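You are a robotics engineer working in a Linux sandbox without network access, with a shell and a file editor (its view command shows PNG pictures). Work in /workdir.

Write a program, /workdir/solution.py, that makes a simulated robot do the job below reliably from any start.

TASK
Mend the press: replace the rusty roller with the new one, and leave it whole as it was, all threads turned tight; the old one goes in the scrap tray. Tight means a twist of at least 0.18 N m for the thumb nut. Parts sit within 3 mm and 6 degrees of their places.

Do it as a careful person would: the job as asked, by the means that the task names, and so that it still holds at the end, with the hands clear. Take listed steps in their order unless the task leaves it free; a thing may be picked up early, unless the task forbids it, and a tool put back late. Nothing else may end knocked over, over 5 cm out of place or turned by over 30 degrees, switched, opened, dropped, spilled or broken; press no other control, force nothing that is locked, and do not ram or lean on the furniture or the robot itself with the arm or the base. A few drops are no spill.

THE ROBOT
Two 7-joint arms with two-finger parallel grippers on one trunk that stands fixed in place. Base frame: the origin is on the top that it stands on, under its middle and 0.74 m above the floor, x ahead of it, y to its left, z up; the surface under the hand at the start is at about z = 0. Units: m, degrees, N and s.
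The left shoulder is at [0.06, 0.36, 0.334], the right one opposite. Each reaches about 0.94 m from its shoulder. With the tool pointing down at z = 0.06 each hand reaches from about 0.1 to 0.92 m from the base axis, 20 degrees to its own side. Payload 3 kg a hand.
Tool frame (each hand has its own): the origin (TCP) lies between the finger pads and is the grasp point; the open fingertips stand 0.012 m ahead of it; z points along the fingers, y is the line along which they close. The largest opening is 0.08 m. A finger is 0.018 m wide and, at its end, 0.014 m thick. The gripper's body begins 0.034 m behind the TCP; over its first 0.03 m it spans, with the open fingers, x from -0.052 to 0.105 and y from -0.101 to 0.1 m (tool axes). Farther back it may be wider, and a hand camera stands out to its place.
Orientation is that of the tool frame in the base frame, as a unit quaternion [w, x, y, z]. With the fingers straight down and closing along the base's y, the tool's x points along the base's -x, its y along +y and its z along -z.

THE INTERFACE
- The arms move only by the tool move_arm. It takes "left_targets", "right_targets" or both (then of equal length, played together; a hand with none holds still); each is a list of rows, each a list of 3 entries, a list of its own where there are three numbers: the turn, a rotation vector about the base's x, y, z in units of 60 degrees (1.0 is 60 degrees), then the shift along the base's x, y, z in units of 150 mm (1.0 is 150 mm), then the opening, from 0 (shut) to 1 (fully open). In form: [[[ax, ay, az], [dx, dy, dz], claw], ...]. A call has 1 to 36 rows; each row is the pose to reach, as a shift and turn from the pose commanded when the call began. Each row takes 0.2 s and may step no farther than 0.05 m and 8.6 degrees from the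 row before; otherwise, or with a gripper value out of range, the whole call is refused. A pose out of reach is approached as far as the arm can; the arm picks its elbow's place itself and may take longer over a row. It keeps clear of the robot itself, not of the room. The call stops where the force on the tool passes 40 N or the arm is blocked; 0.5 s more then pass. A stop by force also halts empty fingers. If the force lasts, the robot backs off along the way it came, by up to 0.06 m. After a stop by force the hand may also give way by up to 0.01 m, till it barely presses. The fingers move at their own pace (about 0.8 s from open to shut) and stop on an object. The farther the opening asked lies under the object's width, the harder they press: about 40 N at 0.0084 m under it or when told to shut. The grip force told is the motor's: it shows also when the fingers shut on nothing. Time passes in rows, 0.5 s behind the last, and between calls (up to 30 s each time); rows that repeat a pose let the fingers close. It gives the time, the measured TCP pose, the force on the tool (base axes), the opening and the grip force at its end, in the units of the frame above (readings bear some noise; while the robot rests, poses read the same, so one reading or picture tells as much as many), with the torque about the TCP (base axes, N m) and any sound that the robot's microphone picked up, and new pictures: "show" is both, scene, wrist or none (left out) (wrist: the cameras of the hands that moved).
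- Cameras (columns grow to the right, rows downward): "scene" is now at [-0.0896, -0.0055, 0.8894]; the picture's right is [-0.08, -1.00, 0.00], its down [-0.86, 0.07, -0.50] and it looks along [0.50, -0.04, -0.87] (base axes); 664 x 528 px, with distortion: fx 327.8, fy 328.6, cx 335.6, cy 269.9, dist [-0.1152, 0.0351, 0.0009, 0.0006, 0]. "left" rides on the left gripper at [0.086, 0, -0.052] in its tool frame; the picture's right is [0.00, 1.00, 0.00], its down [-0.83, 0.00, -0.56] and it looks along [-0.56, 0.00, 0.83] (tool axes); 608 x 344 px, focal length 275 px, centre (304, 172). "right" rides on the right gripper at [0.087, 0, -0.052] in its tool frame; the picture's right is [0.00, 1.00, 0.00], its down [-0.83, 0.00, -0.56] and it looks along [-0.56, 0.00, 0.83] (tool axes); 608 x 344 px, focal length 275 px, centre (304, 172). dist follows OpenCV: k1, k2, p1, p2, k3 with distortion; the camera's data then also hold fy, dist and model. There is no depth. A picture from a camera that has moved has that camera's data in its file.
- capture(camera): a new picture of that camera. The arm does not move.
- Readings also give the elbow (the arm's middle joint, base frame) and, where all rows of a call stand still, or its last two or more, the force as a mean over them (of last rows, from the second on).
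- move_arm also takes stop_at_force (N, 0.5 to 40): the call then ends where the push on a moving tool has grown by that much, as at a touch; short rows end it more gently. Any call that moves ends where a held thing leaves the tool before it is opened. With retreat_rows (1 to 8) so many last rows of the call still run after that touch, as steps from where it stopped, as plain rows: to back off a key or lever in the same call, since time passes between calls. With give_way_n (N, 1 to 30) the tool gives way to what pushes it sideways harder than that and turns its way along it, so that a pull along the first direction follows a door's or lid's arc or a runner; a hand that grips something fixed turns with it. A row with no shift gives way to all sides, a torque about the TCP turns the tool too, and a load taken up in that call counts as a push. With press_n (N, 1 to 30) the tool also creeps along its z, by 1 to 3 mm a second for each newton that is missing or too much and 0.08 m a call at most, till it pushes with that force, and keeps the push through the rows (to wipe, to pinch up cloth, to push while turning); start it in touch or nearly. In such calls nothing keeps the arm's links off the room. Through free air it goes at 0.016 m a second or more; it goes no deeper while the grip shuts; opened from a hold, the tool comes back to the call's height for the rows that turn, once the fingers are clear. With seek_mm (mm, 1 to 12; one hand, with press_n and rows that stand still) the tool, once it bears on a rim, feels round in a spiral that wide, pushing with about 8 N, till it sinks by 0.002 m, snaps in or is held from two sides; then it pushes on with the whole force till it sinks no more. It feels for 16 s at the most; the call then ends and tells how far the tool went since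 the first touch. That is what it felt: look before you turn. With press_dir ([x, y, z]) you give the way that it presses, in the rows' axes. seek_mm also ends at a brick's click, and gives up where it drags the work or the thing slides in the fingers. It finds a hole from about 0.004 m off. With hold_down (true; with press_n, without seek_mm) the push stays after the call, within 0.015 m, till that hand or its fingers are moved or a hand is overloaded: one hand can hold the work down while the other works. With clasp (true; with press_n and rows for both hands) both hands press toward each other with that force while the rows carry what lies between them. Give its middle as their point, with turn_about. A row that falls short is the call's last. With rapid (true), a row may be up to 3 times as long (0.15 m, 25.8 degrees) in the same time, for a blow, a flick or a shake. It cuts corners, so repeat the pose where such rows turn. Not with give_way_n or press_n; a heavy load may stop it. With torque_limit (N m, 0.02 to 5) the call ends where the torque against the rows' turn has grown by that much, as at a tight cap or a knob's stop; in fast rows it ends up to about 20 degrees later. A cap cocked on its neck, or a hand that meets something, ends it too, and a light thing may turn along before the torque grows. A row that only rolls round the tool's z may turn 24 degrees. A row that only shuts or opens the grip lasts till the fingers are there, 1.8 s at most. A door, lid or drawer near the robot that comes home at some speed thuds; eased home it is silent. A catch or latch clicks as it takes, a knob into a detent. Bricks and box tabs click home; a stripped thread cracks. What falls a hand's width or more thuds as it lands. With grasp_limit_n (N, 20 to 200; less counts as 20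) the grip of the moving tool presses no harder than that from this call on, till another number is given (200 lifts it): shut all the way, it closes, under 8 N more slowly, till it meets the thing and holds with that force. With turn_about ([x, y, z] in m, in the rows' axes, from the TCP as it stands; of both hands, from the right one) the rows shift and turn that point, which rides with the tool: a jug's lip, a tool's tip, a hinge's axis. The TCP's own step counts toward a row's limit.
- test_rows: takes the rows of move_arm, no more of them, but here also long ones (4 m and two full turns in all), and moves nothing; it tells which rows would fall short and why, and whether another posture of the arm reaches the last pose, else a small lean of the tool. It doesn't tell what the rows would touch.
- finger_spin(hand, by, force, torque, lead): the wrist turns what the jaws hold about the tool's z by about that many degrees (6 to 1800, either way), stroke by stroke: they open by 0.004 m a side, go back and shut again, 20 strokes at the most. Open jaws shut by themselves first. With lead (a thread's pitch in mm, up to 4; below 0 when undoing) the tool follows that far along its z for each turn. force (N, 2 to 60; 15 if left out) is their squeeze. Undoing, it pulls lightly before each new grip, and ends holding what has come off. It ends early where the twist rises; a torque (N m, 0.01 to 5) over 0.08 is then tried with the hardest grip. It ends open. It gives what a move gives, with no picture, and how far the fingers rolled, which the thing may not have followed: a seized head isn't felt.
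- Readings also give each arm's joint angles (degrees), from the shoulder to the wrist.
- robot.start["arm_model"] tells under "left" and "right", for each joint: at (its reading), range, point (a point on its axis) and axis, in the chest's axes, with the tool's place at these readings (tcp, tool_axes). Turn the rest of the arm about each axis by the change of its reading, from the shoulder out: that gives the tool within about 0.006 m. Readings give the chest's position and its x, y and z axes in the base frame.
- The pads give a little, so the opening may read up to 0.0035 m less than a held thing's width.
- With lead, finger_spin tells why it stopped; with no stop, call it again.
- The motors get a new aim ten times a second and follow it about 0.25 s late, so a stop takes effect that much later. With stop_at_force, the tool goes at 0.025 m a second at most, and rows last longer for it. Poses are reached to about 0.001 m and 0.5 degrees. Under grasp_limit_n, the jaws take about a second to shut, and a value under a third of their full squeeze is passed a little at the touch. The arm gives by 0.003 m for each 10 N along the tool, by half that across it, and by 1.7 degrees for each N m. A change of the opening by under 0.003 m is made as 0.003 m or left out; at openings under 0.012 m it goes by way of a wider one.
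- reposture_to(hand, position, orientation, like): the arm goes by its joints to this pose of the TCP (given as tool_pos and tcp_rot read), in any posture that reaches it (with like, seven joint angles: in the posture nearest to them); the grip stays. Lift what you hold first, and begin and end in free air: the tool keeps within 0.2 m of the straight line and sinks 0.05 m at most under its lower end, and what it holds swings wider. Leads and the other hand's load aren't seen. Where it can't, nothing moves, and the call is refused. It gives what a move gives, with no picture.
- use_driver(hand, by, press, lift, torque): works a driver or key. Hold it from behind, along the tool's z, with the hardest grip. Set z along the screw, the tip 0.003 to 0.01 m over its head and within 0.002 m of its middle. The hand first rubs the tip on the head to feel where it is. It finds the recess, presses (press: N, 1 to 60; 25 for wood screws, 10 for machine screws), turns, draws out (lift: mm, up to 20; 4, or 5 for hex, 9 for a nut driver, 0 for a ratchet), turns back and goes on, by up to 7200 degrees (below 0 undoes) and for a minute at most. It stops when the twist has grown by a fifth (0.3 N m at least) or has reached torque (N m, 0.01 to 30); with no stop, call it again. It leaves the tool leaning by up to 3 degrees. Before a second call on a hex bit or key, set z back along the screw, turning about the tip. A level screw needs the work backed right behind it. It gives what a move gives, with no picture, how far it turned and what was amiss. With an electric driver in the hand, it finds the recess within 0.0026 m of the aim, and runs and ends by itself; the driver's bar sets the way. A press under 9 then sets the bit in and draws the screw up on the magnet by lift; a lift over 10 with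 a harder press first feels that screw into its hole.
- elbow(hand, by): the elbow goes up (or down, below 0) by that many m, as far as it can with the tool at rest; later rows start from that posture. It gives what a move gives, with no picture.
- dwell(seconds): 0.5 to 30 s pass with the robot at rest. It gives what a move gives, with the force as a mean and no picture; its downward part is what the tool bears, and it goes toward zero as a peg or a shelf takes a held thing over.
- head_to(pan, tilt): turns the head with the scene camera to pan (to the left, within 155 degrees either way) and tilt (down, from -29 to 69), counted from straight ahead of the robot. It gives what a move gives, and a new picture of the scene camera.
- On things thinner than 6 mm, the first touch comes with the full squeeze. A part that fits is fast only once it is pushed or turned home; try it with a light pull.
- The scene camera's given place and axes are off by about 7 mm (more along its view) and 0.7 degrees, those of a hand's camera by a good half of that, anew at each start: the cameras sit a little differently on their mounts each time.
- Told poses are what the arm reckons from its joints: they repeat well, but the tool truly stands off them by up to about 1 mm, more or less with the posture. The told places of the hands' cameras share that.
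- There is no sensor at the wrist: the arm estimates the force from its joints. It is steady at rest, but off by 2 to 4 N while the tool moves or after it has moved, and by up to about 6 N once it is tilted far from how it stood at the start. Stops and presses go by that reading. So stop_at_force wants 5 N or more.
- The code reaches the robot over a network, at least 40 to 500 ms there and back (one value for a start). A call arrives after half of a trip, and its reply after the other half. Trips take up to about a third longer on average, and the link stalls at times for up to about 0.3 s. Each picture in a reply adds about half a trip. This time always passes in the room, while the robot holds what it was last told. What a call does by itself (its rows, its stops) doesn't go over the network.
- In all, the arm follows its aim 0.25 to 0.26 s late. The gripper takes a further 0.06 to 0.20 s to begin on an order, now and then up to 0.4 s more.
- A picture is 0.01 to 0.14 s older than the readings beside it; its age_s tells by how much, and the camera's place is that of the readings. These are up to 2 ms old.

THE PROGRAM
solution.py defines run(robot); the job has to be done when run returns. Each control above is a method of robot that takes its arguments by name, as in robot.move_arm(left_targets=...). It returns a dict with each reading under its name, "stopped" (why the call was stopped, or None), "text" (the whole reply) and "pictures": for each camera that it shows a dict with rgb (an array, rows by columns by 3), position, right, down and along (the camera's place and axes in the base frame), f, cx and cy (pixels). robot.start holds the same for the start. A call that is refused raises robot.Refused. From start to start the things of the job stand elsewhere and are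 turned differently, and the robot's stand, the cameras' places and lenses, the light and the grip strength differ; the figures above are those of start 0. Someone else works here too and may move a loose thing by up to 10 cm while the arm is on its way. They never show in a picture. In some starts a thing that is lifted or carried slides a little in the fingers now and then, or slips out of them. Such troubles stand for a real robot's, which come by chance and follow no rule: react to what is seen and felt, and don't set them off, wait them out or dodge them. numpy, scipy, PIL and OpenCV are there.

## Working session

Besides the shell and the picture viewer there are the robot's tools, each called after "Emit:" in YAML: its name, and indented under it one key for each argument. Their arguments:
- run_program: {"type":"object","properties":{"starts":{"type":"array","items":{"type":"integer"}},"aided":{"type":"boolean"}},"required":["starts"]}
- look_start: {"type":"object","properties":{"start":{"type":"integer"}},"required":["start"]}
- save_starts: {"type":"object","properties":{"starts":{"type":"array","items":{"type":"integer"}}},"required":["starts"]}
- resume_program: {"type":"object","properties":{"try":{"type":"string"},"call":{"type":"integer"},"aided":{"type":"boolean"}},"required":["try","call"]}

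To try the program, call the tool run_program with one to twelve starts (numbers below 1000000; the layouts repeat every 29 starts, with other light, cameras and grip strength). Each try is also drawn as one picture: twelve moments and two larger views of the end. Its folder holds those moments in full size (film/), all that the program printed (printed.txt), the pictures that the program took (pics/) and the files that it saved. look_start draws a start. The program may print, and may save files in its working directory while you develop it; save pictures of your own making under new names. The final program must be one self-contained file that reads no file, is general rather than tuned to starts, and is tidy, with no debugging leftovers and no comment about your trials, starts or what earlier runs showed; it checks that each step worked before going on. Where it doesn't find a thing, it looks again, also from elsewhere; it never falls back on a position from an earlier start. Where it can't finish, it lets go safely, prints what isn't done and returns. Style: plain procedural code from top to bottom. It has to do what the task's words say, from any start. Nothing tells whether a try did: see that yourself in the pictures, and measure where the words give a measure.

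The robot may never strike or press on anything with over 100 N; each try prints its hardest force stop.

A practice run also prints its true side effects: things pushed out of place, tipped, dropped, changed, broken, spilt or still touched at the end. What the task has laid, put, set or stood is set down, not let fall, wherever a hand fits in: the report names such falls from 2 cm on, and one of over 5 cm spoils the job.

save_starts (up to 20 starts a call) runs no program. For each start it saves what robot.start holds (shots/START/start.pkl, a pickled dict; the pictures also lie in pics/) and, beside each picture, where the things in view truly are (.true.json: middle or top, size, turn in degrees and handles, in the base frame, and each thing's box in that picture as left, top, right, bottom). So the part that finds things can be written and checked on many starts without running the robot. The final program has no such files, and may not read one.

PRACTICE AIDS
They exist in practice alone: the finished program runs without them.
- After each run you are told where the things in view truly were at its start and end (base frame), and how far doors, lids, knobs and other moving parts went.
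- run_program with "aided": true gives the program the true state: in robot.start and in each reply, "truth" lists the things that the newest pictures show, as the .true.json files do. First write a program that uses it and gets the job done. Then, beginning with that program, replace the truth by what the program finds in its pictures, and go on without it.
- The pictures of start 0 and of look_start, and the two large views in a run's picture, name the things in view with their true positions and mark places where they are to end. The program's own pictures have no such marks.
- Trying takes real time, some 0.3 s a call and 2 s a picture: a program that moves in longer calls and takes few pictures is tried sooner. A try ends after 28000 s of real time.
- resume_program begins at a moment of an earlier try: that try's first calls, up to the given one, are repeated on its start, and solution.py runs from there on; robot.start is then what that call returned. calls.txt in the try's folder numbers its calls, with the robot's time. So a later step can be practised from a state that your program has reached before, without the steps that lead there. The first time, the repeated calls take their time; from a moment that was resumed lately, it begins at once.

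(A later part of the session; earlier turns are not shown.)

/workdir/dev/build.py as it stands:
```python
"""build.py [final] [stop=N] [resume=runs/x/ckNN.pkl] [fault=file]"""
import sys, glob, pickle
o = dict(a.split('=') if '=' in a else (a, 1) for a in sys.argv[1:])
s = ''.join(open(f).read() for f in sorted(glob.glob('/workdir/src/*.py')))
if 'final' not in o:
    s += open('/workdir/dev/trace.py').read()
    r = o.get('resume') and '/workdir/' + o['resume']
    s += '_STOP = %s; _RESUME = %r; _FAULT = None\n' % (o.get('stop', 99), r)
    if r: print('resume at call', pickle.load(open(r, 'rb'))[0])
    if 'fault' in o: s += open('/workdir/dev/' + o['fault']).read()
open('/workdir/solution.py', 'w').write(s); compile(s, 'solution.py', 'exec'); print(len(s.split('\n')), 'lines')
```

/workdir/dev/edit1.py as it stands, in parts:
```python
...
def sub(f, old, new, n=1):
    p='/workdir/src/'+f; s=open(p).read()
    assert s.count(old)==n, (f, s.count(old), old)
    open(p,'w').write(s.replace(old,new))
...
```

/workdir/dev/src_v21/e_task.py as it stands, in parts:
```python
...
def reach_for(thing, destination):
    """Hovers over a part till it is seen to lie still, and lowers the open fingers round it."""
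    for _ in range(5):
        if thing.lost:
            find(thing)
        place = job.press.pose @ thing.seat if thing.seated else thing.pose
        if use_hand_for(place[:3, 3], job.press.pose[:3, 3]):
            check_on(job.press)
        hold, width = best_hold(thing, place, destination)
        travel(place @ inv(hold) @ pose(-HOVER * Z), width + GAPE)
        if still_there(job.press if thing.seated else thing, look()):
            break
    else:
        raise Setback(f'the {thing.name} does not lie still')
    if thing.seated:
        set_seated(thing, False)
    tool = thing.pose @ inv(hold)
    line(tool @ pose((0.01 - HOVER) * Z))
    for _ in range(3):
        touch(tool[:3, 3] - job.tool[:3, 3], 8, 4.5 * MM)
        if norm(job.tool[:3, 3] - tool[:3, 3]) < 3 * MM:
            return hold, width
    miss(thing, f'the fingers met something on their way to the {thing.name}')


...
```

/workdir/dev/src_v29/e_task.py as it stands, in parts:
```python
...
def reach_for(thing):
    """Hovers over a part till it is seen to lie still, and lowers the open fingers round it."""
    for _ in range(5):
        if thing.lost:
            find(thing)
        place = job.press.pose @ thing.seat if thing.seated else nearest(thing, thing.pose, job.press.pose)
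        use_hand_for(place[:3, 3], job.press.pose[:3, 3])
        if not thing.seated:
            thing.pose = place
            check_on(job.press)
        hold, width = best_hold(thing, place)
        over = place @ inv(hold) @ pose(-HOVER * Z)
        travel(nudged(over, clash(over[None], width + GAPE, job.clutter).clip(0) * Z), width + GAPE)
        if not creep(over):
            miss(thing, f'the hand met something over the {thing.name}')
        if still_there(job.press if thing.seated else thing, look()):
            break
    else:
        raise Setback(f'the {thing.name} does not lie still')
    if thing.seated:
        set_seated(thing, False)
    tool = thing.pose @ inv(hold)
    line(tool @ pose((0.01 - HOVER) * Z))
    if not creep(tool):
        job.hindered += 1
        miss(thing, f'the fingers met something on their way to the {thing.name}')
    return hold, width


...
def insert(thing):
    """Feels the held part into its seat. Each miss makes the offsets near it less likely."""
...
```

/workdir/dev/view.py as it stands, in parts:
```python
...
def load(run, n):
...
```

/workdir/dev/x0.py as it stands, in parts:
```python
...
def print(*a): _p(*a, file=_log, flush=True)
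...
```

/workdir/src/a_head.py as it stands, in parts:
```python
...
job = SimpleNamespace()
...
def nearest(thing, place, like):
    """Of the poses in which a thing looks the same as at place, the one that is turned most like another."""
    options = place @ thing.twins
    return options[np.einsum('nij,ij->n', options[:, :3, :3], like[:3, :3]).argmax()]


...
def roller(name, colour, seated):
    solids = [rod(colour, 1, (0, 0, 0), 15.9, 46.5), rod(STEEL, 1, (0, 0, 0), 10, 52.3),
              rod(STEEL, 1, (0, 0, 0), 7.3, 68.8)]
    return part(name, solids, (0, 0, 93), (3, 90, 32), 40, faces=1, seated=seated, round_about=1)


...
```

View /workdir/v/m.png

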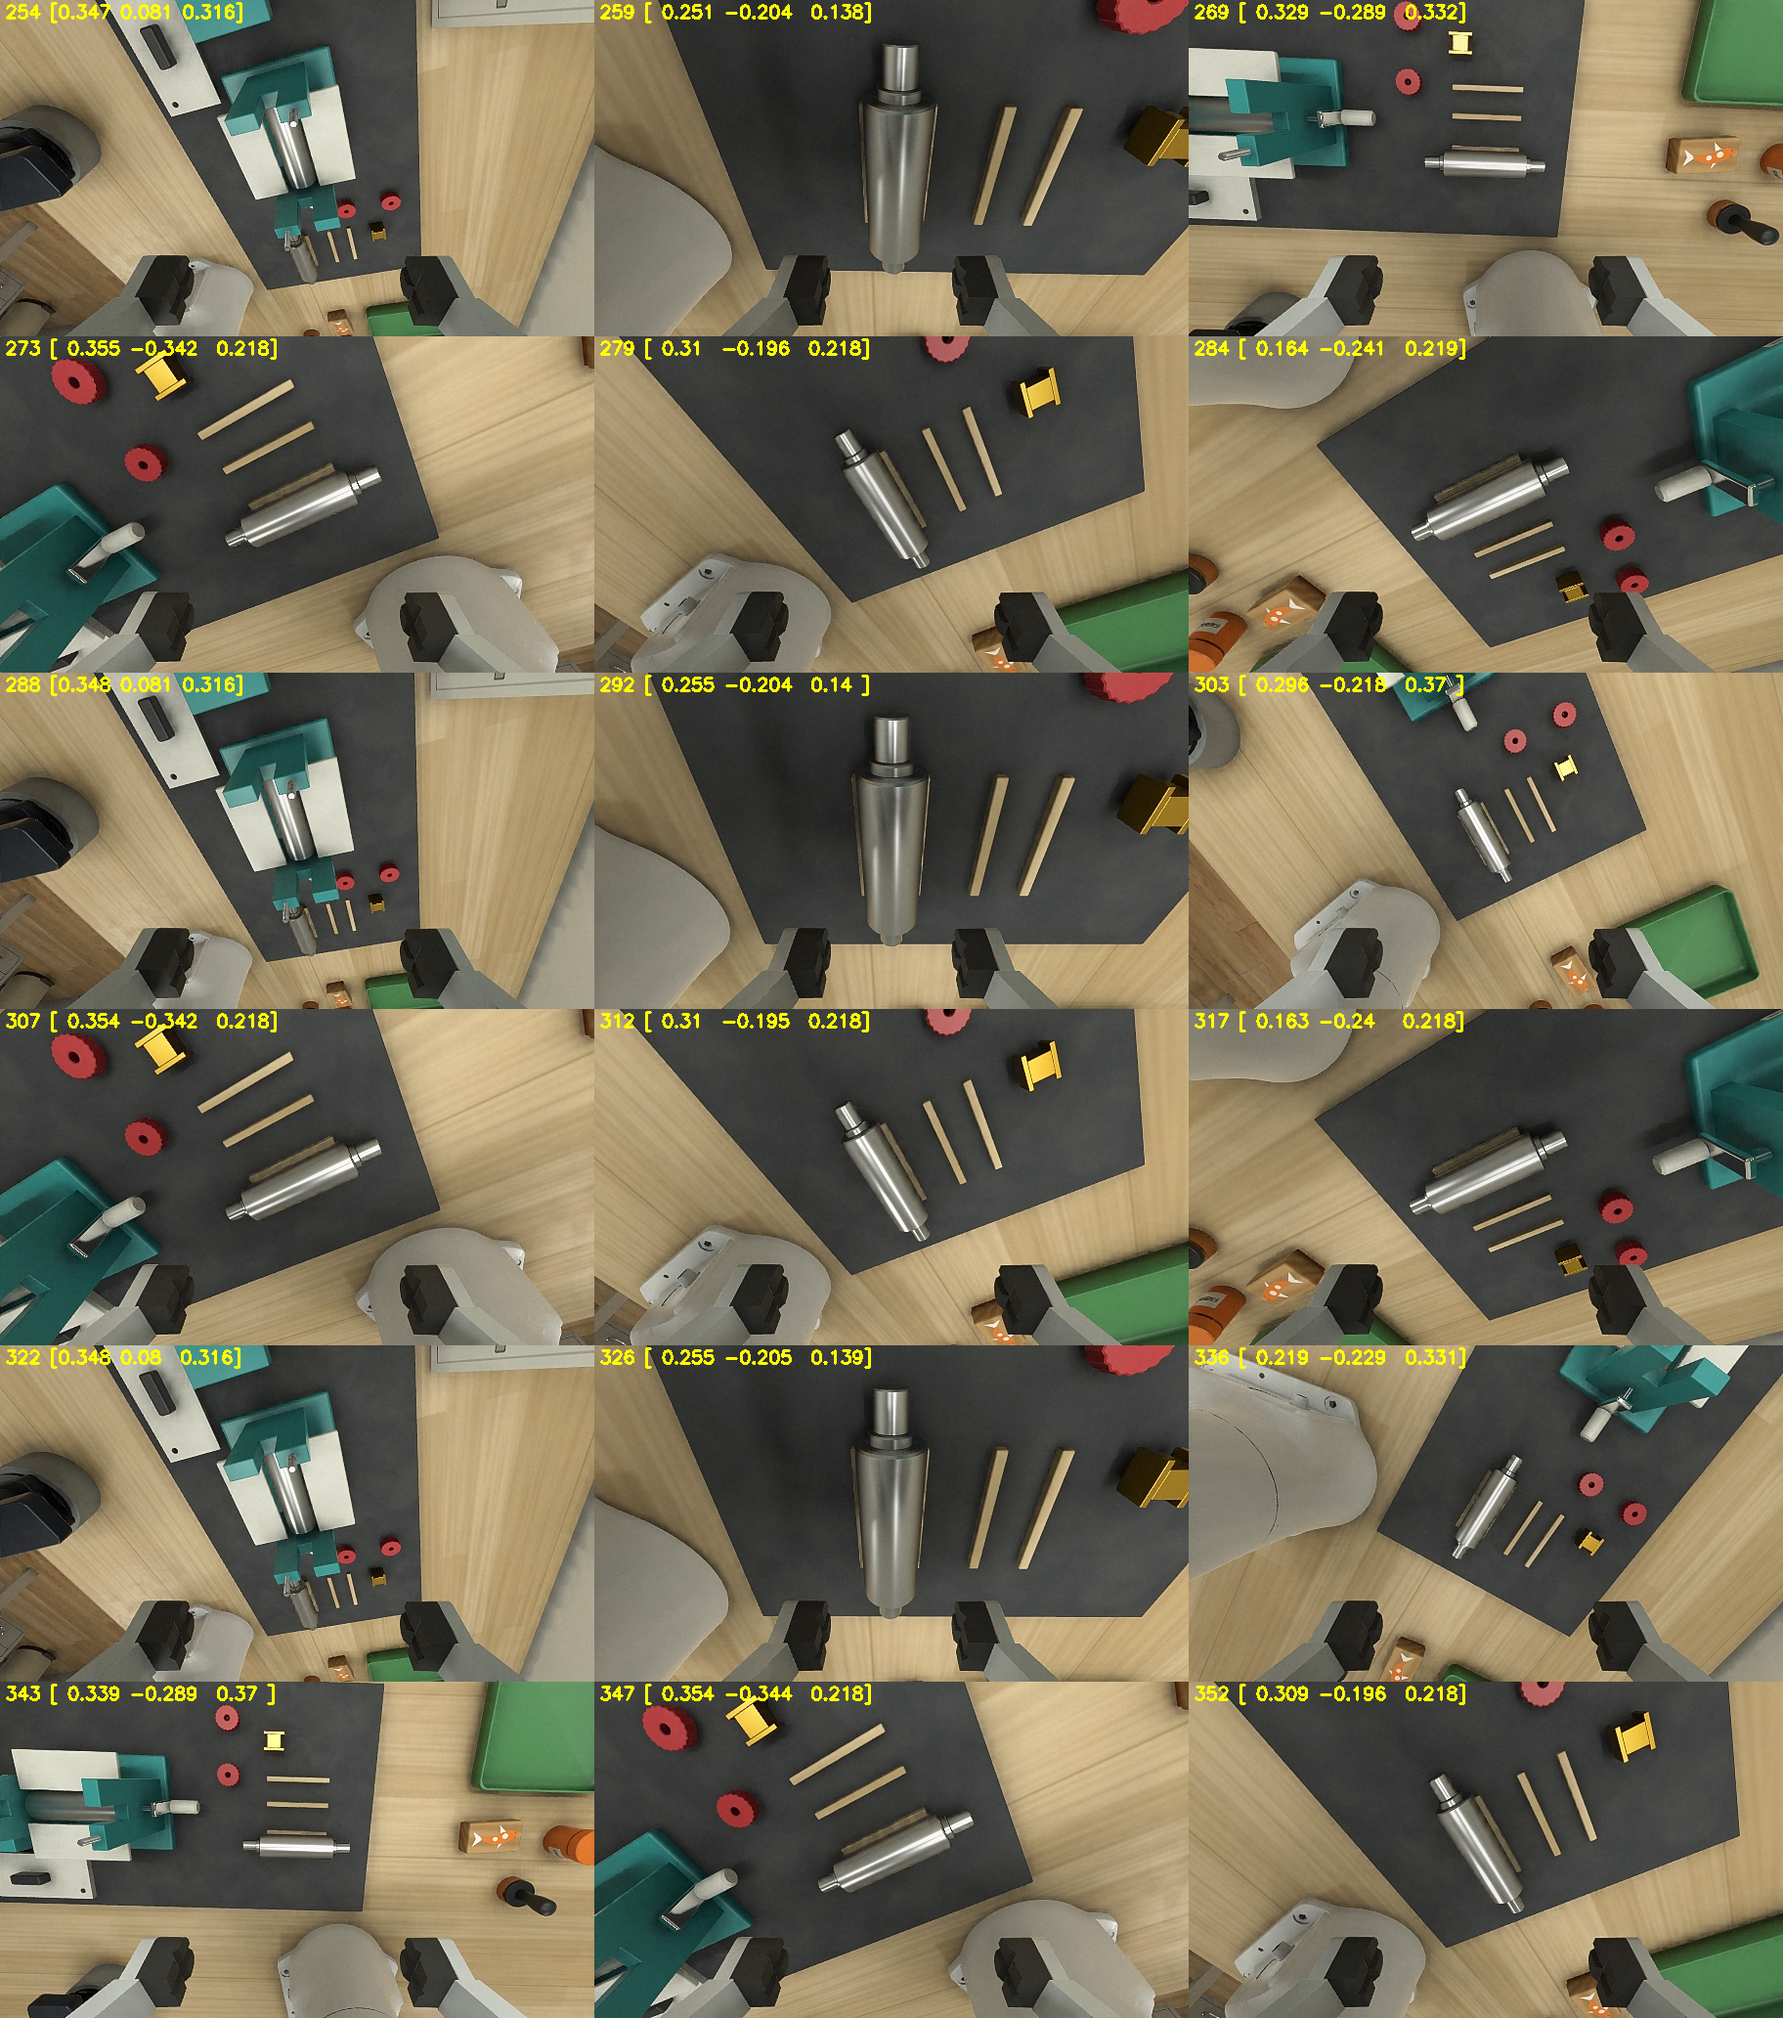

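```bash
cd /workdir && cp solution.py dev/final_v29.py && for r in runs/02[3-7]_*; do awk -v r=$r '/===== .*new roller/ && !/locate/{f=1} f&&/there new roller/{t=$0} f&&/jaws/{print r, substr($0,index($0,"jaws"),70), substr(t,index(t,"["),75); exit}' $r/log.txt; done | head -70; grep -c "did not get the new" runs/02*/printed.txt | grep -v ':0'
cat > solution.py <<'EOF'
def run(robot):
    print(robot.start['text'])
    for dz in (0, 1, 2, 3):
        r = robot.move_arm(left_targets=[[[0, 0, 0], [0, 0, 0], 0.6]] * 4)
        r = robot.move_arm(left_targets=[[[0, 0, 0], [0, 0, (dz > 0) * 0.001 / 0.15], 0.6]] * 3)
        r = robot.move_arm(left_targets=[[[0, 0, 0], [0, 0, 0], 0]] * 3, show='wrist')
        print(dz, r['left_tool_pos'], r['left_finger_gap'], r['left_wrist_force'])
EOF
```

```text
runs/024_start40 jaws 0.0313 [256.1 -290.2 28.4|90.2 -0.2 179.7] [-1.7, 0.5, 0.2] [87.8 [256.4 -289.9 25.2|0.5 0.0 0.0] err(1.4 0.1 0.2) yaw-90 tilt11/0 0.59 0.12 
runs/024_start43 jaws 0.0309 [255.4 -239.8 28.1|89.5 0.2 180.0] [-5.2, -1.2, 0.3] [78.4 [255.6 -239.6 25.4|-0.5 0.0 0.0] err(0.6 0.4 0.4) yaw-90 tilt11/0 0.67 0.66
runs/024_start44 jaws 0.0313 [255.6 -289.6 28.0|89.8 0.0 180.0] [-2.7, 0.2, 1.0] [57.2, [256.4 -289.4 25.2|-0.3 0.0 0.0] err(1.4 0.6 0.2) yaw-90 tilt11/0 0.65 0.65
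runs/024_start46 jaws 0.0311 [305.3 -190.1 28.2|90.2 -0.2 179.8] [-2.4, -1.3, 0.8] [65. [306.0 -189.6 25.4|0.4 0.0 0.0] err(1.0 0.4 0.4) yaw-90 tilt11/0 0.62 0.63 
runs/024_start47 jaws 0.0311 [255.7 -239.9 27.8|89.1 0.2 179.8] [-3.0, -0.1, 0.8] [81.6 [256.4 -239.5 24.9|-1.3 0.0 0.0] err(1.4 0.5 -0.1) yaw-90 tilt11/0 0.59 0.6
runs/024_start48 jaws 0.0314 [305.1 -289.7 28.7|89.8 0.1 -179.8] [-0.3, 0.8, 1.2] [63.8 [305.6 -289.6 25.5|-0.3 0.0 0.0] err(0.6 0.4 0.5) yaw-90 tilt11/0 0.65 0.65
runs/024_start49 jaws 0.031 [305.9 -190.6 28.0|89.1 -0.2 -179.9] [-3.6, 1.6, -2.6] [70. [306.6 -190.1 24.9|-1.2 0.0 0.0] err(1.6 -0.1 -0.1) yaw-90 tilt11/0 0.61 0.
runs/024_start50 jaws 0.031 [256.0 -239.4 27.2|89.7 0.1 179.8] [-3.9, -0.1, 2.5] [73.3, [256.9 -239.6 24.5|-0.4 0.0 0.0] err(1.9 0.4 -0.5) yaw-90 tilt11/0 0.56 0.0
runs/024_start52 jaws 0.0314 [304.7 -190.2 28.5|90.1 0.0 180.0] [0.2, 2.3, 0.2] [65.9,  [304.3 -189.8 25.1|0.1 0.0 0.0] err(-0.7 0.2 0.1) yaw-90 tilt11/0 0.54 0.55
runs/024_start53 jaws 0.0311 [255.3 -239.7 27.9|89.9 0.1 179.8] [-2.5, 0.3, -0.1] [73.1 [256.0 -239.9 25.0|-0.3 0.0 0.0] err(1.0 0.1 0.0) yaw-90 tilt11/0 0.65 0.09
runs/026_start56 jaws 0.0312 [255.4 -239.6 28.3|89.8 -0.2 -179.8] [-3.3, -2.6, 3.2] [72 [256.4 -239.6 25.5|-0.1 0.0 0.0] err(1.4 0.4 0.5) yaw-90 tilt11/0 0.68 0.68
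runs/026_start57 jaws 0.031 [306.2 -288.7 28.1|89.4 0.0 -179.8] [-1.9, -1.6, -0.3] [79. [307.2 -288.9 25.2|-0.5 0.0 0.0] err(2.2 1.1 0.2) yaw-90 tilt11/0 0.61 0.57
runs/026_start58 jaws 0.0312 [305.0 -240.3 28.0|88.5 0.1 -179.8] [-3.4, 1.2, 0.5] [80.5 [306.1 -240.0 25.1|-1.5 0.0 0.0] err(1.1 -0.0 0.1) yaw-90 tilt11/0 0.51 0.5
runs/026_start59 jaws 0.0311 [255.3 -290.0 28.2|89.0 -0.2 -180.0] [-3.3, -0.5, 0.7] [88 [256.6 -289.6 25.1|-1.1 0.0 0.0] err(1.6 0.4 0.1) yaw-90 tilt11/0 0.54 0.04
runs/026_start60 jaws 0.0312 [305.8 -289.7 28.5|89.4 0.0 -179.8] [-0.7, -0.2, 0.8] [84. [306.5 -290.0 25.5|-0.8 0.0 0.0] err(1.5 0.0 0.5) yaw-90 tilt11/0 0.67 0.67
runs/026_start62 jaws 0.0312 [255.3 -238.2 28.5|88.9 0.1 179.9] [-2.2, 1.4, 1.1] [84.2, [256.1 -238.8 25.4|-1.2 0.0 0.0] err(1.1 1.2 0.4) yaw-90 tilt11/0 0.60 0.60
runs/026_start63 jaws 0.0312 [306.2 -239.6 27.6|89.9 -0.0 179.7] [-4.2, -2.2, 1.2] [80. [306.9 -239.2 25.0|-0.3 0.0 0.0] err(1.9 0.8 -0.0) yaw-90 tilt11/0 0.60 0.0
runs/026_start64 jaws 0.031 [255.3 -289.7 28.6|90.3 -0.2 -179.8] [-1.5, 0.3, -0.2] [73. [255.7 -289.5 25.1|-0.0 0.0 0.0] err(0.7 0.5 0.1) yaw-90 tilt11/0 0.65 0.12
runs/026_start65 jaws 0.0312 [305.5 -289.5 28.1|90.6 -0.1 179.9] [2.6, 0.6, 0.8] [82.3, [304.7 -289.3 25.2|0.8 0.0 0.0] err(-0.3 0.7 0.2) yaw-90 tilt11/0 0.63 0.60
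runs/026_start66 jaws 0.0311 [303.8 -190.3 27.7|90.3 0.1 179.9] [2.9, 1.1, 0.6] [64.8,  [302.9 -190.3 24.4|0.6 0.0 0.0] err(-2.1 -0.3 -0.6) yaw-90 tilt11/0 0.65 0.
runs/027_start67 jaws 0.0312 [255.2 -240.0 27.8|89.4 -0.1 -179.8] [-3.7, 1.6, 0.3] [54. [256.3 -240.0 25.3|-0.7 0.0 0.0] err(1.3 0.0 0.3) yaw-90 tilt11/0 0.61 0.62
runs/027_start68 jaws 0.0312 [306.7 -239.7 28.1|89.8 0.0 -179.8] [-1.4, -0.6, -0.3] [74 [307.3 -239.7 25.3|-0.0 0.0 0.0] err(2.3 0.3 0.3) yaw-90 tilt11/0 0.69 0.68
runs/027_start69 jaws 0.0312 [255.9 -288.7 28.5|89.4 0.2 -179.8] [-4.0, -1.3, 2.5] [92. [256.8 -288.9 25.4|-0.7 0.0 0.0] err(1.8 1.1 0.4) yaw-90 tilt11/0 0.62 0.57
runs/027_start70 jaws 0.0313 [305.8 -289.4 27.9|90.4 0.1 -179.8] [-2.9, -0.3, 2.4] [76. [306.7 -289.2 25.2|0.2 0.0 0.0] err(1.7 0.8 0.2) yaw-90 tilt11/0 0.63 0.63 
runs/027_start71 jaws 0.031 [305.5 -190.8 27.8|89.4 0.1 -179.9] [-0.3, -0.1, 0.7] [74.7 [305.6 -190.4 25.1|-0.7 0.0 0.0] err(0.6 -0.4 0.1) yaw-90 tilt11/0 0.65 0.6
runs/027_start72 jaws 0.031 [256.5 -239.9 27.7|90.2 0.1 179.9] [-0.5, 0.7, -0.1] [71.6, [256.9 -240.0 24.8|0.3 0.0 0.0] err(1.9 0.0 -0.2) yaw-90 tilt11/0 0.67 0.66
runs/027_start73 jaws 0.0312 [255.4 -289.2 27.1|89.5 0.2 180.0] [-0.3, -0.9, 1.2] [77.4 [256.1 -289.3 24.8|-0.6 0.0 0.0] err(1.1 0.7 -0.2) yaw-90 tilt11/0 0.61 0.6
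runs/027_start74 jaws 0.0311 [305.8 -289.2 28.3|90.4 -0.1 179.8] [-2.5, 0.3, 0.9] [80.8 [306.2 -289.2 25.1|0.4 0.0 0.0] err(1.2 0.8 0.1) yaw-90 tilt11/0 0.63 0.63 
runs/027_start75 jaws 0.031 [305.6 -191.0 28.3|89.8 0.2 -179.8] [-3.0, 1.2, -0.2] [67.3 [306.4 -190.9 25.1|-0.1 0.0 0.0] err(1.4 -0.9 0.1) yaw-90 tilt11/0 0.64 0.6
runs/027_start76 jaws 0.0312 [256.1 -240.4 28.3|89.9 -0.2 -179.9] [-2.0, -0.7, 2.5] [75 [256.7 -239.8 24.8|-0.2 0.0 0.0] err(1.7 0.2 -0.2) yaw-90 tilt11/0 0.67 0.6
runs/027_start77 jaws 0.031 [304.4 -290.8 28.6|90.2 0.2 179.9] [2.4, 1.2, 1.6] [90.8, 5 [303.8 -290.9 24.9|-0.0 0.0 0.0] err(-1.2 -0.9 -0.1) yaw-90 tilt11/0 0.62 0
runs/027_start78 jaws 0.0312 [305.5 -191.8 28.7|89.8 0.2 180.0] [-2.0, -1.2, 1.3] [68.8 [306.0 -191.7 25.2|-0.1 0.0 0.0] err(1.0 -1.7 0.2) yaw-90 tilt11/0 0.63 0.6
runs/027_start78/printed.txt:1
runs/029_start122/printed.txt:3
```

Emit:
resume_program:
  try: "029_start122"
  call: 228

```text
start 122: the program ran to its end; ended at 765 s after 12 calls; force stops 0; side effects: press roller is still touched; picture: runs/030_start122/film.png
truly, at the start (base frame, m): new roller middle [0.255, -0.29, 0.025], turned -90.0 degrees; top cover middle [0.305, -0.05, 0.156], turned -90.0 degrees; press scrap top [0.39, 0.18, 0.013], turned -90.0 degrees; leaflet middle [0.568, 0.22, 0.133], turned -90.0 degrees; scrap tray middle [0.39, 0.18, 0.023], turned -90.0 degrees; press crank middle [0.305, -0.062, 0.062], turned to -0.0 degrees (shut 0.0, open 360.0); tray middle [0.43, -0.6, 0.013], turned -90.0 degrees; die press frame middle [0.305, -0.05, 0.081], turned -90.0 degrees
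truly, at the end (base frame, m): new roller middle [0.256, -0.29, 0.025], turned -90.0 degrees; bearing block middle [0.384, -0.26, 0.02], turned 180.0 degrees; top plate middle [0.201, 0.069, 0.022], turned -90.0 degrees; thumb nut middle [0.409, -0.204, 0.017], turned 163.0 degrees; project board middle [0.305, -0.05, 0.008], turned -90.0 degrees; woodblock middle [0.275, -0.55, 0.012], turned -85.0 degrees; tray middle [0.43, -0.6, 0.013], turned -90.0 degrees; paint middle [0.27, -0.655, 0.025], turned -90.0 degrees
truly, parts that move: press crank turns from 0 (shut) to 360 (open) degrees: -0 at the start, -0 to -0 on the way, -0 at the end
time: 747.3
left_tool_pos: [0.2548, -0.291, 0.027]
left_tcp_rot: [0.001, 0.707, 0.707, 0.002]
left_wrist_force: [-2.2, -1.2, -0.2]
left_mean force: [-1.7, -0.84, -0.08]
left_wrist_torque: [0.18, 0.08, 0.09]
left_finger_gap: 0.0376
left_finger_force: 29.8
left_joint angles: [91.2, 50.4, -20.1, 93.2, 23.7, 40.7, -30.3]
left_elbow: [0.0819, 0.067, 0.476]
right_tool_pos: [0.3296, -0.6203, 0.4]
right_tcp_rot: [0.001, 0.0, 1.0, -0.002]
right_wrist_force: [-0.2, 0.8, 0.2]
right_mean force: [-0.3, 0.79, 0.18]
right_wrist_torque: [-0.16, 0.24, 0.06]
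right_finger_gap: 0.08
right_finger_force: 0.0
right_joint angles: [24.4, -58.8, -48.7, 137.6, -40.3, 89.8, -6.1]
right_elbow: [-0.1349, -0.517, 0.544]
left joints allow a turn about the tool's z of: [220.0, -80.0]
chest position: [-0.0, -0.0, 0.3341]
chest axes: [[1.0, 0.0, 0.0], [0.0, 1.0, 0.0], [0.0, 0.0, 1.0]]
head pan, tilt: [0.0, 62.0]
0 [0.255, -0.2909, 0.0272] 0.0376 [-1.7, -0.9, 0.0]
1 [0.2554, -0.2909, 0.028] 0.0312 [-0.4, -1.2, 0.6]
2 [0.2555, -0.2909, 0.0299] 0.0312 [-0.2, -0.2, 2.6]
3 [0.2557, -0.2909, 0.0303] 0.0312 [1.1, -1.2, 0.1]
```

```bash
cd /workdir && cat > /tmp/ed.py <<'EOF'
import sys; sys.path.insert(0,'/workdir/dev')
from edit1 import *
sub(A,"(0, 0, 93), (3, 90, 32), 40","(0, 0, 93), (4.7, 90, 32), 40")
sub(E,"""        place = job.press.pose @ thing.seat if thing.seated else nearest(thing, thing.pose, job.press.pose)
""","""        place = job.press.pose @ thing.seat if thing.seated else thing.pose
        if thing.round_about:
            place = nearest(thing, place, job.press.pose)
""")
EOF
python3 /tmp/ed.py && python3 dev/build.py final && rm -rf dev/src_v31 && cp -r src dev/src_v31 && diff dev/final_v29.py solution.py
```

```text
1550 lines
252c252
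<     return part(name, solids, (0, 0, 93), (3, 90, 32), 40, faces=1, seated=seated, round_about=1)
---
>     return part(name, solids, (0, 0, 93), (4.7, 90, 32), 40, faces=1, seated=seated, round_about=1)
1208c1208,1210
<         place = job.press.pose @ thing.seat if thing.seated else nearest(thing, thing.pose, job.press.pose)
---
>         place = job.press.pose @ thing.seat if thing.seated else thing.pose
>         if thing.round_about:
>             place = nearest(thing, place, job.press.pose)
```

Emit:
run_program:
  starts: [124,125,126,127,128,129,130,131,132,133,134,135]
  aided: false

```text
start 124: the program ran to its end; ended at 1482 s after 438 calls; force stops 0; side effects: none; picture: runs/031_start124/film.png
truly, at the start (base frame, m): new roller middle [0.305, -0.19, 0.025], turned -90.0 degrees; top cover middle [0.355, 0.05, 0.156], turned -90.0 degrees; press scrap top [0.44, 0.28, 0.013], turned -90.0 degrees; leaflet middle [0.618, 0.32, 0.133], turned -90.0 degrees; scrap tray middle [0.44, 0.28, 0.023], turned -90.0 degrees; press crank middle [0.355, 0.038, 0.062], turned to -0.0 degrees (shut 0.0, open 360.0); die press frame middle [0.355, 0.05, 0.081], turned -90.0 degrees; project board middle [0.355, 0.05, 0.008], turned -90.0 degrees
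truly, at the end (base frame, m): new roller middle [0.355, 0.05, 0.102], turned -90.0 degrees; bearing block middle [0.355, 0.11, 0.12], turned -89.0 degrees; bearing block middle [0.355, -0.01, 0.12], turned -90.0 degrees; top plate middle [0.356, 0.051, 0.144], turned -90.0 degrees; top cover middle [0.356, 0.051, 0.156], turned -90.0 degrees; thumb nut middle [0.375, 0.11, 0.147], turned -169.0 degrees; rusty roller middle [0.441, 0.28, 0.029], turned -90.0 degrees; press scrap top [0.44, 0.28, 0.013], turned -90.0 degrees; paint middle [0.32, -0.555, 0.025], turned -90.0 degrees; dabber middle [0.245, -0.505, 0.034], turned 90.0 degrees; woodblock middle [0.325, -0.45, 0.012], turned -85.0 degrees; tray middle [0.48, -0.5, 0.013], turned -90.0 degrees
truly, parts that move: press crank turns from 0 (shut) to 360 (open) degrees: -0 at the start, -0 to -0 on the way, 0 at the end
The press is mended.

start 125: the program ran to its end; ended at 1466 s after 440 calls; force stops 0; side effects: none; picture: runs/031_start125/film.png
truly, at the start (base frame, m): new roller middle [0.255, -0.24, 0.025], turned -90.0 degrees; top cover middle [0.305, 0.0, 0.156], turned -90.0 degrees; press scrap top [0.39, 0.23, 0.013], turned -90.0 degrees; leaflet middle [0.568, 0.27, 0.133], turned -90.0 degrees; scrap tray middle [0.39, 0.23, 0.023], turned -90.0 degrees
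truly, at the end (base frame, m): new roller middle [0.305, 0.0, 0.102], turned -90.0 degrees; top plate middle [0.304, -0.001, 0.144], turned -90.0 degrees; top cover middle [0.305, 0.0, 0.156], turned -90.0 degrees; thumb nut middle [0.325, 0.06, 0.147], turned 118.0 degrees; rusty roller middle [0.389, 0.23, 0.029], turned -89.0 degrees; press scrap top [0.39, 0.23, 0.013], turned -90.0 degrees; paint middle [0.27, -0.605, 0.025], turned -90.0 degrees; woodblock middle [0.275, -0.5, 0.012], turned -85.0 degrees; tray middle [0.43, -0.55, 0.013], turned -90.0 degrees
truly, parts that move: press crank turns from 0 (shut) to 360 (open) degrees: -0 at the start, -0 to -0 on the way, 0 at the end
The press is mended.

start 126: the program ran to its end; ended at 1476 s after 437 calls; force stops 0; side effects: none; picture: runs/031_start126/film.png
truly, at the start (base frame, m): new roller middle [0.305, -0.24, 0.025], turned -90.0 degrees; top cover middle [0.355, 0.0, 0.156], turned -90.0 degrees; press scrap top [0.44, 0.23, 0.013], turned -90.0 degrees; leaflet middle [0.618, 0.27, 0.133], turned -90.0 degrees; scrap tray middle [0.44, 0.23, 0.023], turned -90.0 degrees; press crank middle [0.355, -0.012, 0.062], turned to -0.0 degrees (shut 0.0, open 360.0); die press frame middle [0.355, 0.0, 0.081], turned -90.0 degrees; project board middle [0.355, 0.0, 0.008], turned -90.0 degrees; tray middle [0.48, -0.55, 0.013], turned -90.0 degrees
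truly, at the end (base frame, m): new roller middle [0.355, -0.001, 0.102], turned -90.0 degrees; top plate middle [0.355, 0.0, 0.144], turned -90.0 degrees; top cover middle [0.355, 0.0, 0.156], turned -90.0 degrees; rusty roller middle [0.439, 0.23, 0.029], turned -90.0 degrees; press scrap top [0.44, 0.23, 0.013], turned -90.0 degrees; paint middle [0.32, -0.605, 0.025], turned -90.0 degrees; dabber middle [0.245, -0.555, 0.034], turned 90.0 degrees; woodblock middle [0.325, -0.5, 0.012], turned -85.0 degrees; tray middle [0.48, -0.55, 0.013], turned -90.0 degrees
truly, parts that move: press crank turns from 0 (shut) to 360 (open) degrees: -0 at the start, -0 to -0 on the way, -0 at the end
The press is mended.

start 127: the program ran to its end; ended at 1498 s after 436 calls; force stops 0; side effects: none; picture: runs/031_start127/film.png
truly, at the start (base frame, m): new roller middle [0.255, -0.29, 0.025], turned -90.0 degrees; top cover middle [0.305, -0.05, 0.156], turned -90.0 degrees; press scrap top [0.39, 0.18, 0.013], turned -90.0 degrees; leaflet middle [0.568, 0.22, 0.133], turned -90.0 degrees; press crank middle [0.305, -0.062, 0.062], turned to -0.0 degrees (shut 0.0, open 360.0); scrap tray middle [0.39, 0.18, 0.023], turned -90.0 degrees; die press frame middle [0.305, -0.05, 0.081], turned -90.0 degrees; project board middle [0.305, -0.05, 0.008], turned -90.0 degrees
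truly, at the end (base frame, m): new roller middle [0.305, -0.051, 0.102], turned -90.0 degrees; bearing block middle [0.304, -0.11, 0.12], turned -91.0 degrees; top plate middle [0.305, -0.05, 0.144], turned -90.0 degrees; top cover middle [0.305, -0.049, 0.156], turned -90.0 degrees; thumb nut middle [0.325, 0.009, 0.147], turned -151.0 degrees; rusty roller middle [0.391, 0.181, 0.029], turned -90.0 degrees; press scrap top [0.39, 0.18, 0.013], turned -90.0 degrees; paint middle [0.27, -0.655, 0.025], turned -90.0 degrees; woodblock middle [0.275, -0.55, 0.012], turned -85.0 degrees; tray middle [0.43, -0.6, 0.013], turned -90.0 degrees; door lever middle [0.722, 0.762, 0.281], turned to -0.0 degrees (shut 0.0, open 40.0)
truly, parts that move: press crank turns from 0 (shut) to 360 (open) degrees: -0 at the start, -0 to -0 on the way, -0 at the end; door lever turns from 0 (shut) to 40 (open) degrees: -0 at the start, -0 to -0 on the way, -0 at the end
The press is mended.

start 128: the program ran to its end; ended at 1550 s after 449 calls; force stops 0; side effects: none; picture: runs/031_start128/film.png
truly, at the start (base frame, m): new roller middle [0.305, -0.29, 0.025], turned -90.0 degrees; bearing block middle [0.355, -0.11, 0.12], turned -90.0 degrees; top cover middle [0.355, -0.05, 0.156], turned -90.0 degrees; rusty roller middle [0.355, -0.05, 0.102], turned -90.0 degrees; press scrap top [0.44, 0.18, 0.013], turned -90.0 degrees; leaflet middle [0.618, 0.22, 0.133], turned -90.0 degrees; press crank middle [0.355, -0.062, 0.062], turned to -0.0 degrees (shut 0.0, open 360.0); die press frame middle [0.355, -0.05, 0.081], turned -90.0 degrees; scrap tray middle [0.44, 0.18, 0.023], turned -90.0 degrees; woodblock middle [0.325, -0.55, 0.012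], turned -85.0 degrees; project board middle [0.355, -0.05, 0.008], turned -90.0 degrees; tray middle [0.48, -0.6, 0.013], turned -90.0 degrees
truly, at the end (base frame, m): new roller middle [0.356, -0.05, 0.102], turned -90.0 degrees; top plate middle [0.356, -0.05, 0.144], turned -90.0 degrees; top cover middle [0.356, -0.05, 0.156], turned -90.0 degrees; rusty roller middle [0.441, 0.179, 0.029], turned -90.0 degrees; press scrap top [0.44, 0.18, 0.013], turned -90.0 degrees; paint middle [0.32, -0.655, 0.025], turned -90.0 degrees; dabber middle [0.245, -0.605, 0.034], turned 90.0 degrees; woodblock middle [0.325, -0.55, 0.012], turned -85.0 degrees; tray middle [0.48, -0.6, 0.013], turned -90.0 degrees
truly, parts that move: press crank turns from 0 (shut) to 360 (open) degrees: -0 at the start, -0 to -0 on the way, -0 at the end
The press is mended.

start 129: the program ran to its end; ended at 1636 s after 478 calls; force stops 0; side effects: none; picture: runs/031_start129/film.png
truly, at the start (base frame, m): new roller middle [0.305, -0.19, 0.025], turned -90.0 degrees; top cover middle [0.355, 0.05, 0.156], turned -90.0 degrees; press scrap top [0.44, 0.28, 0.013], turned -90.0 degrees; leaflet middle [0.618, 0.32, 0.133], turned -90.0 degrees; scrap tray middle [0.44, 0.28, 0.023], turned -90.0 degrees; press crank middle [0.355, 0.038, 0.062], turned to -0.0 degrees (shut 0.0, open 360.0); die press frame middle [0.355, 0.05, 0.081], turned -90.0 degrees
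truly, at the end (base frame, m): new roller middle [0.355, 0.049, 0.102], turned -90.0 degrees; bearing block middle [0.355, 0.11, 0.12], turned -90.0 degrees; bearing block middle [0.355, -0.01, 0.12], turned -90.0 degrees; top plate middle [0.356, 0.05, 0.144], turned -90.0 degrees; top cover middle [0.356, 0.05, 0.156], turned -90.0 degrees; thumb nut middle [0.375, 0.11, 0.147], turned -170.0 degrees; rusty roller middle [0.44, 0.28, 0.029], turned -90.0 degrees; press scrap top [0.44, 0.28, 0.013], turned -90.0 degrees; paint middle [0.32, -0.555, 0.025], turned -90.0 degrees; dabber middle [0.245, -0.505, 0.034], turned 90.0 degrees; woodblock middle [0.325, -0.45, 0.012], turned -85.0 degrees; tray middle [0.48, -0.5, 0.013], turned -90.0 degrees
truly, parts that move: press crank turns from 0 (shut) to 360 (open) degrees: -0 at the start, -0 to -0 on the way, -0 at the end
Trying again: the top plate slipped out of the fingers.
The press is mended.

start 130: the program ran to its end; ended at 1510 s after 447 calls; force stops 0; side effects: none; picture: runs/031_start130/film.png
truly, at the start (base frame, m): new roller middle [0.255, -0.24, 0.025], turned -90.0 degrees; top cover middle [0.305, 0.0, 0.156], turned -90.0 degrees; press scrap top [0.39, 0.23, 0.013], turned -90.0 degrees; leaflet middle [0.568, 0.27, 0.133], turned -90.0 degrees; scrap tray middle [0.39, 0.23, 0.023], turned -90.0 degrees
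truly, at the end (base frame, m): new roller middle [0.304, -0.001, 0.102], turned -91.0 degrees; top plate middle [0.305, 0.0, 0.144], turned -90.0 degrees; top cover middle [0.305, 0.0, 0.156], turned -90.0 degrees; thumb nut middle [0.325, 0.059, 0.147], turned 116.0 degrees; rusty roller middle [0.39, 0.231, 0.029], turned -90.0 degrees; press scrap top [0.39, 0.23, 0.013], turned -90.0 degrees; paint middle [0.27, -0.605, 0.025], turned -90.0 degrees; woodblock middle [0.275, -0.5, 0.012], turned -85.0 degrees; tray middle [0.43, -0.55, 0.013], turned -90.0 degrees
truly, parts that move: press crank turns from 0 (shut) to 360 (open) degrees: -0 at the start, -0 to -0 on the way, 0 at the end
The press is mended.

start 131: the program ran to its end; ended at 1487 s after 453 calls; force stops 0; side effects: none; picture: runs/031_start131/film.png
truly, at the start (base frame, m): new roller middle [0.255, -0.29, 0.025], turned -90.0 degrees; top cover middle [0.305, -0.05, 0.156], turned -90.0 degrees; press scrap top [0.39, 0.18, 0.013], turned -90.0 degrees; leaflet middle [0.568, 0.22, 0.133], turned -90.0 degrees; scrap tray middle [0.39, 0.18, 0.023], turned -90.0 degrees; press crank middle [0.305, -0.062, 0.062], turned to -0.0 degrees (shut 0.0, open 360.0); die press frame middle [0.305, -0.05, 0.081], turned -90.0 degrees; tray middle [0.43, -0.6, 0.013], turned -90.0 degrees; project board middle [0.305, -0.05, 0.008], turned -90.0 degrees
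truly, at the end (base frame, m): new roller middle [0.305, -0.05, 0.102], turned -90.0 degrees; bearing block middle [0.305, -0.11, 0.12], turned -90.0 degrees; top plate middle [0.305, -0.05, 0.144], turned -90.0 degrees; top cover middle [0.306, -0.05, 0.156], turned -90.0 degrees; rusty roller middle [0.391, 0.18, 0.029], turned -90.0 degrees; press scrap top [0.39, 0.18, 0.013], turned -90.0 degrees; paint middle [0.27, -0.655, 0.025], turned -90.0 degrees; woodblock middle [0.275, -0.55, 0.012], turned -85.0 degrees; tray middle [0.43, -0.6, 0.013], turned -90.0 degrees; door lever middle [0.722, 0.761, 0.281], turned to -0.0 degrees (shut 0.0, open 40.0)
truly, parts that move: press crank turns from 0 (shut) to 360 (open) degrees: -0 at the start, -0 to -0 on the way, -0 at the end; door lever turns from 0 (shut) to 40 (open) degrees: -0 at the start, -0 to -0 on the way, -0 at the end
The press is mended.

start 132: the program ran to its end; ended at 1532 s after 435 calls; force stops 0; side effects: none; picture: runs/031_start132/film.png
truly, at the start (base frame, m): new roller middle [0.305, -0.29, 0.025], turned -90.0 degrees; top cover middle [0.355, -0.05, 0.156], turned -90.0 degrees; press scrap top [0.44, 0.18, 0.013], turned -90.0 degrees; leaflet middle [0.618, 0.22, 0.133], turned -90.0 degrees; press crank middle [0.355, -0.062, 0.062], turned to -0.0 degrees (shut 0.0, open 360.0); die press frame middle [0.355, -0.05, 0.081], turned -90.0 degrees; tray middle [0.48, -0.6, 0.013], turned -90.0 degrees; scrap tray middle [0.44, 0.18, 0.023], turned -90.0 degrees; woodblock middle [0.325, -0.55, 0.012], turned -85.0 degrees
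truly, at the end (base frame, m): new roller middle [0.305, -0.29, 0.025], turned -90.0 degrees; top plate middle [0.355, -0.05, 0.145], turned -89.0 degrees; top cover middle [0.337, 0.14, 0.034], turned -90.0 degrees; thumb nut middle [0.241, 0.132, 0.017], turned -110.0 degrees; thumb nut middle [0.463, 0.348, 0.008], turned 92.0 degrees; rusty roller middle [0.354, -0.05, 0.102], turned -90.0 degrees; press scrap top [0.44, 0.18, 0.013], turned -90.0 degrees; paint middle [0.32, -0.655, 0.025], turned -90.0 degrees; dabber middle [0.245, -0.605, 0.034], turned 90.0 degrees; woodblock middle [0.325, -0.55, 0.012], turned -85.0 degrees; tray middle [0.48, -0.6, 0.013], turned -90.0 degrees
truly, parts that move: press crank turns from 0 (shut) to 360 (open) degrees: -0 at the start, -0 to -0 on the way, 0 at the end
Trying again: the press is nowhere to be seen.
Trying again: there is no free place for the top plate.
Trying again: there is no free place for the top plate.
Trying again: there is no free place for the top plate.
Trying again: there is no free place for the top plate.
Trying again: there is no free place for the top plate.
Trying again: there is no free place for the top plate.
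Trying again: there is no free place for the top plate.
Trying again: there is no free place for the top plate.
Trying again: there is no free place for the top plate.
Trying again: there is no free place for the top plate.
Trying again: there is no free place for the top plate.
Trying again: there is no free place for the top plate.
Trying again: there is no free place for the top plate.
Trying again: there is no free place for the top plate.
Trying again: there is no free place for the top plate.
Trying again: there is no free place for the top plate.
Trying again: there is no free place for the top plate.
Trying again: there is no free place for the top plate.
Stopping: the top plate cannot be dealt with. Not done: take off the top plate; take off the right bearing block; take off the left bearing block; put the rusty roller in the scrap tray; put on the new roller; put on the left bearing block; put on the right bearing block; put on the top plate; put on the left thumb nut; put on the right thumb nut; put on the cover; see that the rusty roller lies in the scrap tray.

start 133: the program ran to its end; ended at 421 s after 174 calls; force stops 0; side effects: none; picture: runs/031_start133/film.png
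truly, at the start (base frame, m): new roller middle [0.305, -0.19, 0.025], turned -90.0 degrees; top cover middle [0.355, 0.05, 0.156], turned -90.0 degrees; press scrap top [0.44, 0.28, 0.013], turned -90.0 degrees; leaflet middle [0.618, 0.32, 0.133], turned -90.0 degrees; scrap tray middle [0.44, 0.28, 0.023], turned -90.0 degrees; press crank middle [0.355, 0.038, 0.062], turned to -0.0 degrees (shut 0.0, open 360.0); die press frame middle [0.355, 0.05, 0.081], turned -90.0 degrees; project board middle [0.355, 0.05, 0.008], turned -90.0 degrees
truly, at the end (base frame, m): new roller middle [0.305, -0.19, 0.025], turned -90.0 degrees; top cover middle [0.355, 0.05, 0.156], turned -90.0 degrees; press scrap top [0.44, 0.28, 0.013], turned -90.0 degrees; paint middle [0.32, -0.555, 0.025], turned -90.0 degrees; dabber middle [0.245, -0.505, 0.034], turned 90.0 degrees; woodblock middle [0.325, -0.45, 0.012], turned -85.0 degrees; tray middle [0.48, -0.5, 0.013], turned -90.0 degrees
truly, parts that move: press crank turns from 0 (shut) to 360 (open) degrees: -0 at the start, -0 to -0 on the way, -0 at the end
Stopping: the press is nowhere to be seen. Not done: find the scrap tray; find the new roller; take off the cover; take off the right thumb nut; take off the left thumb nut; take off the top plate; take off the right bearing block; take off the left bearing block; put the rusty roller in the scrap tray; put on the new roller; put on the left bearing block; put on the right bearing block; put on the top plate; put on the left thumb nut; put on the right thumb nut; put on the cover; see that the rusty roller lies in the scrap tray.

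start 134: the program ran to its end; ended at 1827 s after 553 calls; force stops 0; side effects: none; picture: runs/031_start134/film.png
truly, at the start (base frame, m): new roller middle [0.255, -0.24, 0.025], turned -90.0 degrees; top cover middle [0.305, 0.0, 0.156], turned -90.0 degrees; press scrap top [0.39, 0.23, 0.013], turned -90.0 degrees; leaflet middle [0.568, 0.27, 0.133], turned -90.0 degrees; scrap tray middle [0.39, 0.23, 0.023], turned -90.0 degrees; press crank middle [0.305, -0.012, 0.062], turned to -0.0 degrees (shut 0.0, open 360.0); die press frame middle [0.305, 0.0, 0.081], turned -90.0 degrees
truly, at the end (base frame, m): new roller middle [0.304, 0.0, 0.102], turned -90.0 degrees; bearing block middle [0.304, 0.06, 0.12], turned -90.0 degrees; bearing block middle [0.304, -0.06, 0.12], turned -90.0 degrees; top plate middle [0.305, 0.0, 0.144], turned -90.0 degrees; top cover middle [0.305, 0.001, 0.156], turned -90.0 degrees; thumb nut middle [0.285, -0.06, 0.147], turned 167.0 degrees; rusty roller middle [0.39, 0.23, 0.029], turned -90.0 degrees; press scrap top [0.39, 0.23, 0.013], turned -90.0 degrees; paint middle [0.27, -0.605, 0.025], turned -90.0 degrees; woodblock middle [0.275, -0.5, 0.012], turned -85.0 degrees; tray middle [0.43, -0.55, 0.013], turned -90.0 degrees
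truly, parts that move: press crank turns from 0 (shut) to 360 (open) degrees: -0 at the start, -0 to -0 on the way, -0 at the end
Trying again: the right thumb nut has to be set down and taken afresh.
The press is mended.

start 135: the program ran to its end; ended at 1640 s after 482 calls; force stops 0; side effects: none; picture: runs/031_start135/film.png
truly, at the start (base frame, m): new roller middle [0.305, -0.29, 0.025], turned -90.0 degrees; top cover middle [0.355, -0.05, 0.156], turned -90.0 degrees; press scrap top [0.44, 0.18, 0.013], turned -90.0 degrees; leaflet middle [0.618, 0.22, 0.133], turned -90.0 degrees; press crank middle [0.355, -0.062, 0.062], turned to -0.0 degrees (shut 0.0, open 360.0); die press frame middle [0.355, -0.05, 0.081], turned -90.0 degrees
truly, at the end (base frame, m): new roller middle [0.356, -0.05, 0.102], turned -90.0 degrees; top plate middle [0.355, -0.05, 0.144], turned -90.0 degrees; top cover middle [0.355, -0.05, 0.156], turned -90.0 degrees; rusty roller middle [0.44, 0.18, 0.029], turned -89.0 degrees; press scrap top [0.44, 0.18, 0.013], turned -90.0 degrees; paint middle [0.32, -0.655, 0.025], turned -90.0 degrees; dabber middle [0.245, -0.605, 0.034], turned 90.0 degrees; woodblock middle [0.325, -0.55, 0.012], turned -85.0 degrees; tray middle [0.48, -0.6, 0.013], turned -90.0 degrees
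truly, parts that move: press crank turns from 0 (shut) to 360 (open) degrees: -0 at the start, -0 to -0 on the way, 0 at the end
Trying again: the fingers did not get the right thumb nut.
The press is mended.
```

```bash
cd /workdir && cat > dev/mont2.py <<'EOF'
import cv2, numpy as np, json, sys, glob
run=sys.argv[1]; lo,hi=int(sys.argv[2]),int(sys.argv[3]); cols=int(sys.argv[4]) if len(sys.argv)>4 else 4
fs=[f[:-4] for f in sorted(glob.glob('/workdir/runs/%s/pics/*.png'%run)) if lo<=int(f.split('/')[-1].split('_')[0])<=hi]
ims=[]
for f in fs:
    im=cv2.resize(cv2.imread(f+'.png'),(608,344)); j=json.load(open(f+'.json')); cv2.putText(im,'%s %s'%(f.split('/')[-1],np.round(j.get('position',0),3)),(5,18),0,.6,(0,255,255),2); ims.append(cv2.resize(im,None,fx=3/cols,fy=3/cols,interpolation=cv2.INTER_AREA))
ims+= [ims[0]*0]*(-len(ims)%cols)
cv2.imwrite('/workdir/v/m.png',np.vstack([np.hstack(ims[i:i+cols]) for i in range(0,len(ims),cols)]))
EOF
ls runs/031_start133/pics | grep png | tr '\n' ' '; echo; ls runs/031_start132/pics | grep png | tr '\n' ' '; python3 dev/mont2.py 031_start133 0 100
```

```text
000_left.png 000_right.png 000_scene.png 005_scene.png 013_left.png 018_left.png 023_left.png 028_left.png 032_scene.png 037_right.png 042_right.png 047_right.png 052_right.png 059_right.png 063_right.png 068_right.png 073_right.png 077_scene.png 081_right.png 086_right.png 091_right.png 096_right.png 102_right.png 107_right.png 111_right.png 116_right.png 120_scene.png 124_right.png 129_right.png 133_right.png 138_right.png 144_right.png 148_right.png 153_right.png 157_right.png 161_scene.png 165_right.png 169_right.png 174_right.png 178_right.png 183_scene.png 187_right.png 191_right.png 195_right.png 200_right.png 
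000_left.png 000_right.png 000_scene.png 006_scene.png 015_left.png 020_left.png 025_left.png 030_left.png 035_scene.png 040_right.png 045_right.png 050_right.png 055_right.png 061_right.png 064_right.png 069_right.png 075_right.png 081_right.png 088_right.png 094_right.png 099_right.png 105_right.png 109_right.png 112_right.png 117_right.png 122_right.png 127_right.png 130_right.png 133_right.png 139_right.png 145_right.png 148_right.png 151_right.png 158_right.png 163_right.png 166_right.png 169_right.png 175_right.png 179_right.png 183_right.png 186_right.png 191_right.png 195_right.png 199_right.png 202_right.png 207_right.png 211_right.png 216_right.png 219_right.png 222_right.png 227_right.png 232_right.png 235_right.png 239_right.png 243_right.png 248_right.png 253_right.png 256_right.png 259_right.png 265_right.png 269_right.png 272_right.png 275_right.png 282_right.png 286_right.png 289_right.png 292_right.png 297_right.png 302_right.png 305_right.png 308_right.png 315_right.png 319_right.png 322_right.png 325_right.png 330_right.png 334_right.png 337_right.png 340_right.png 345_right.png 350_right.png 354_right.png 359_right.png 365_right.png 368_right.png 371_right.png 379_left.png 398_left.png 407_left.png 413_left.png 419_right.png 434_right.png 439_right.png 446_right.png 451_right.png 456_right.png 
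```

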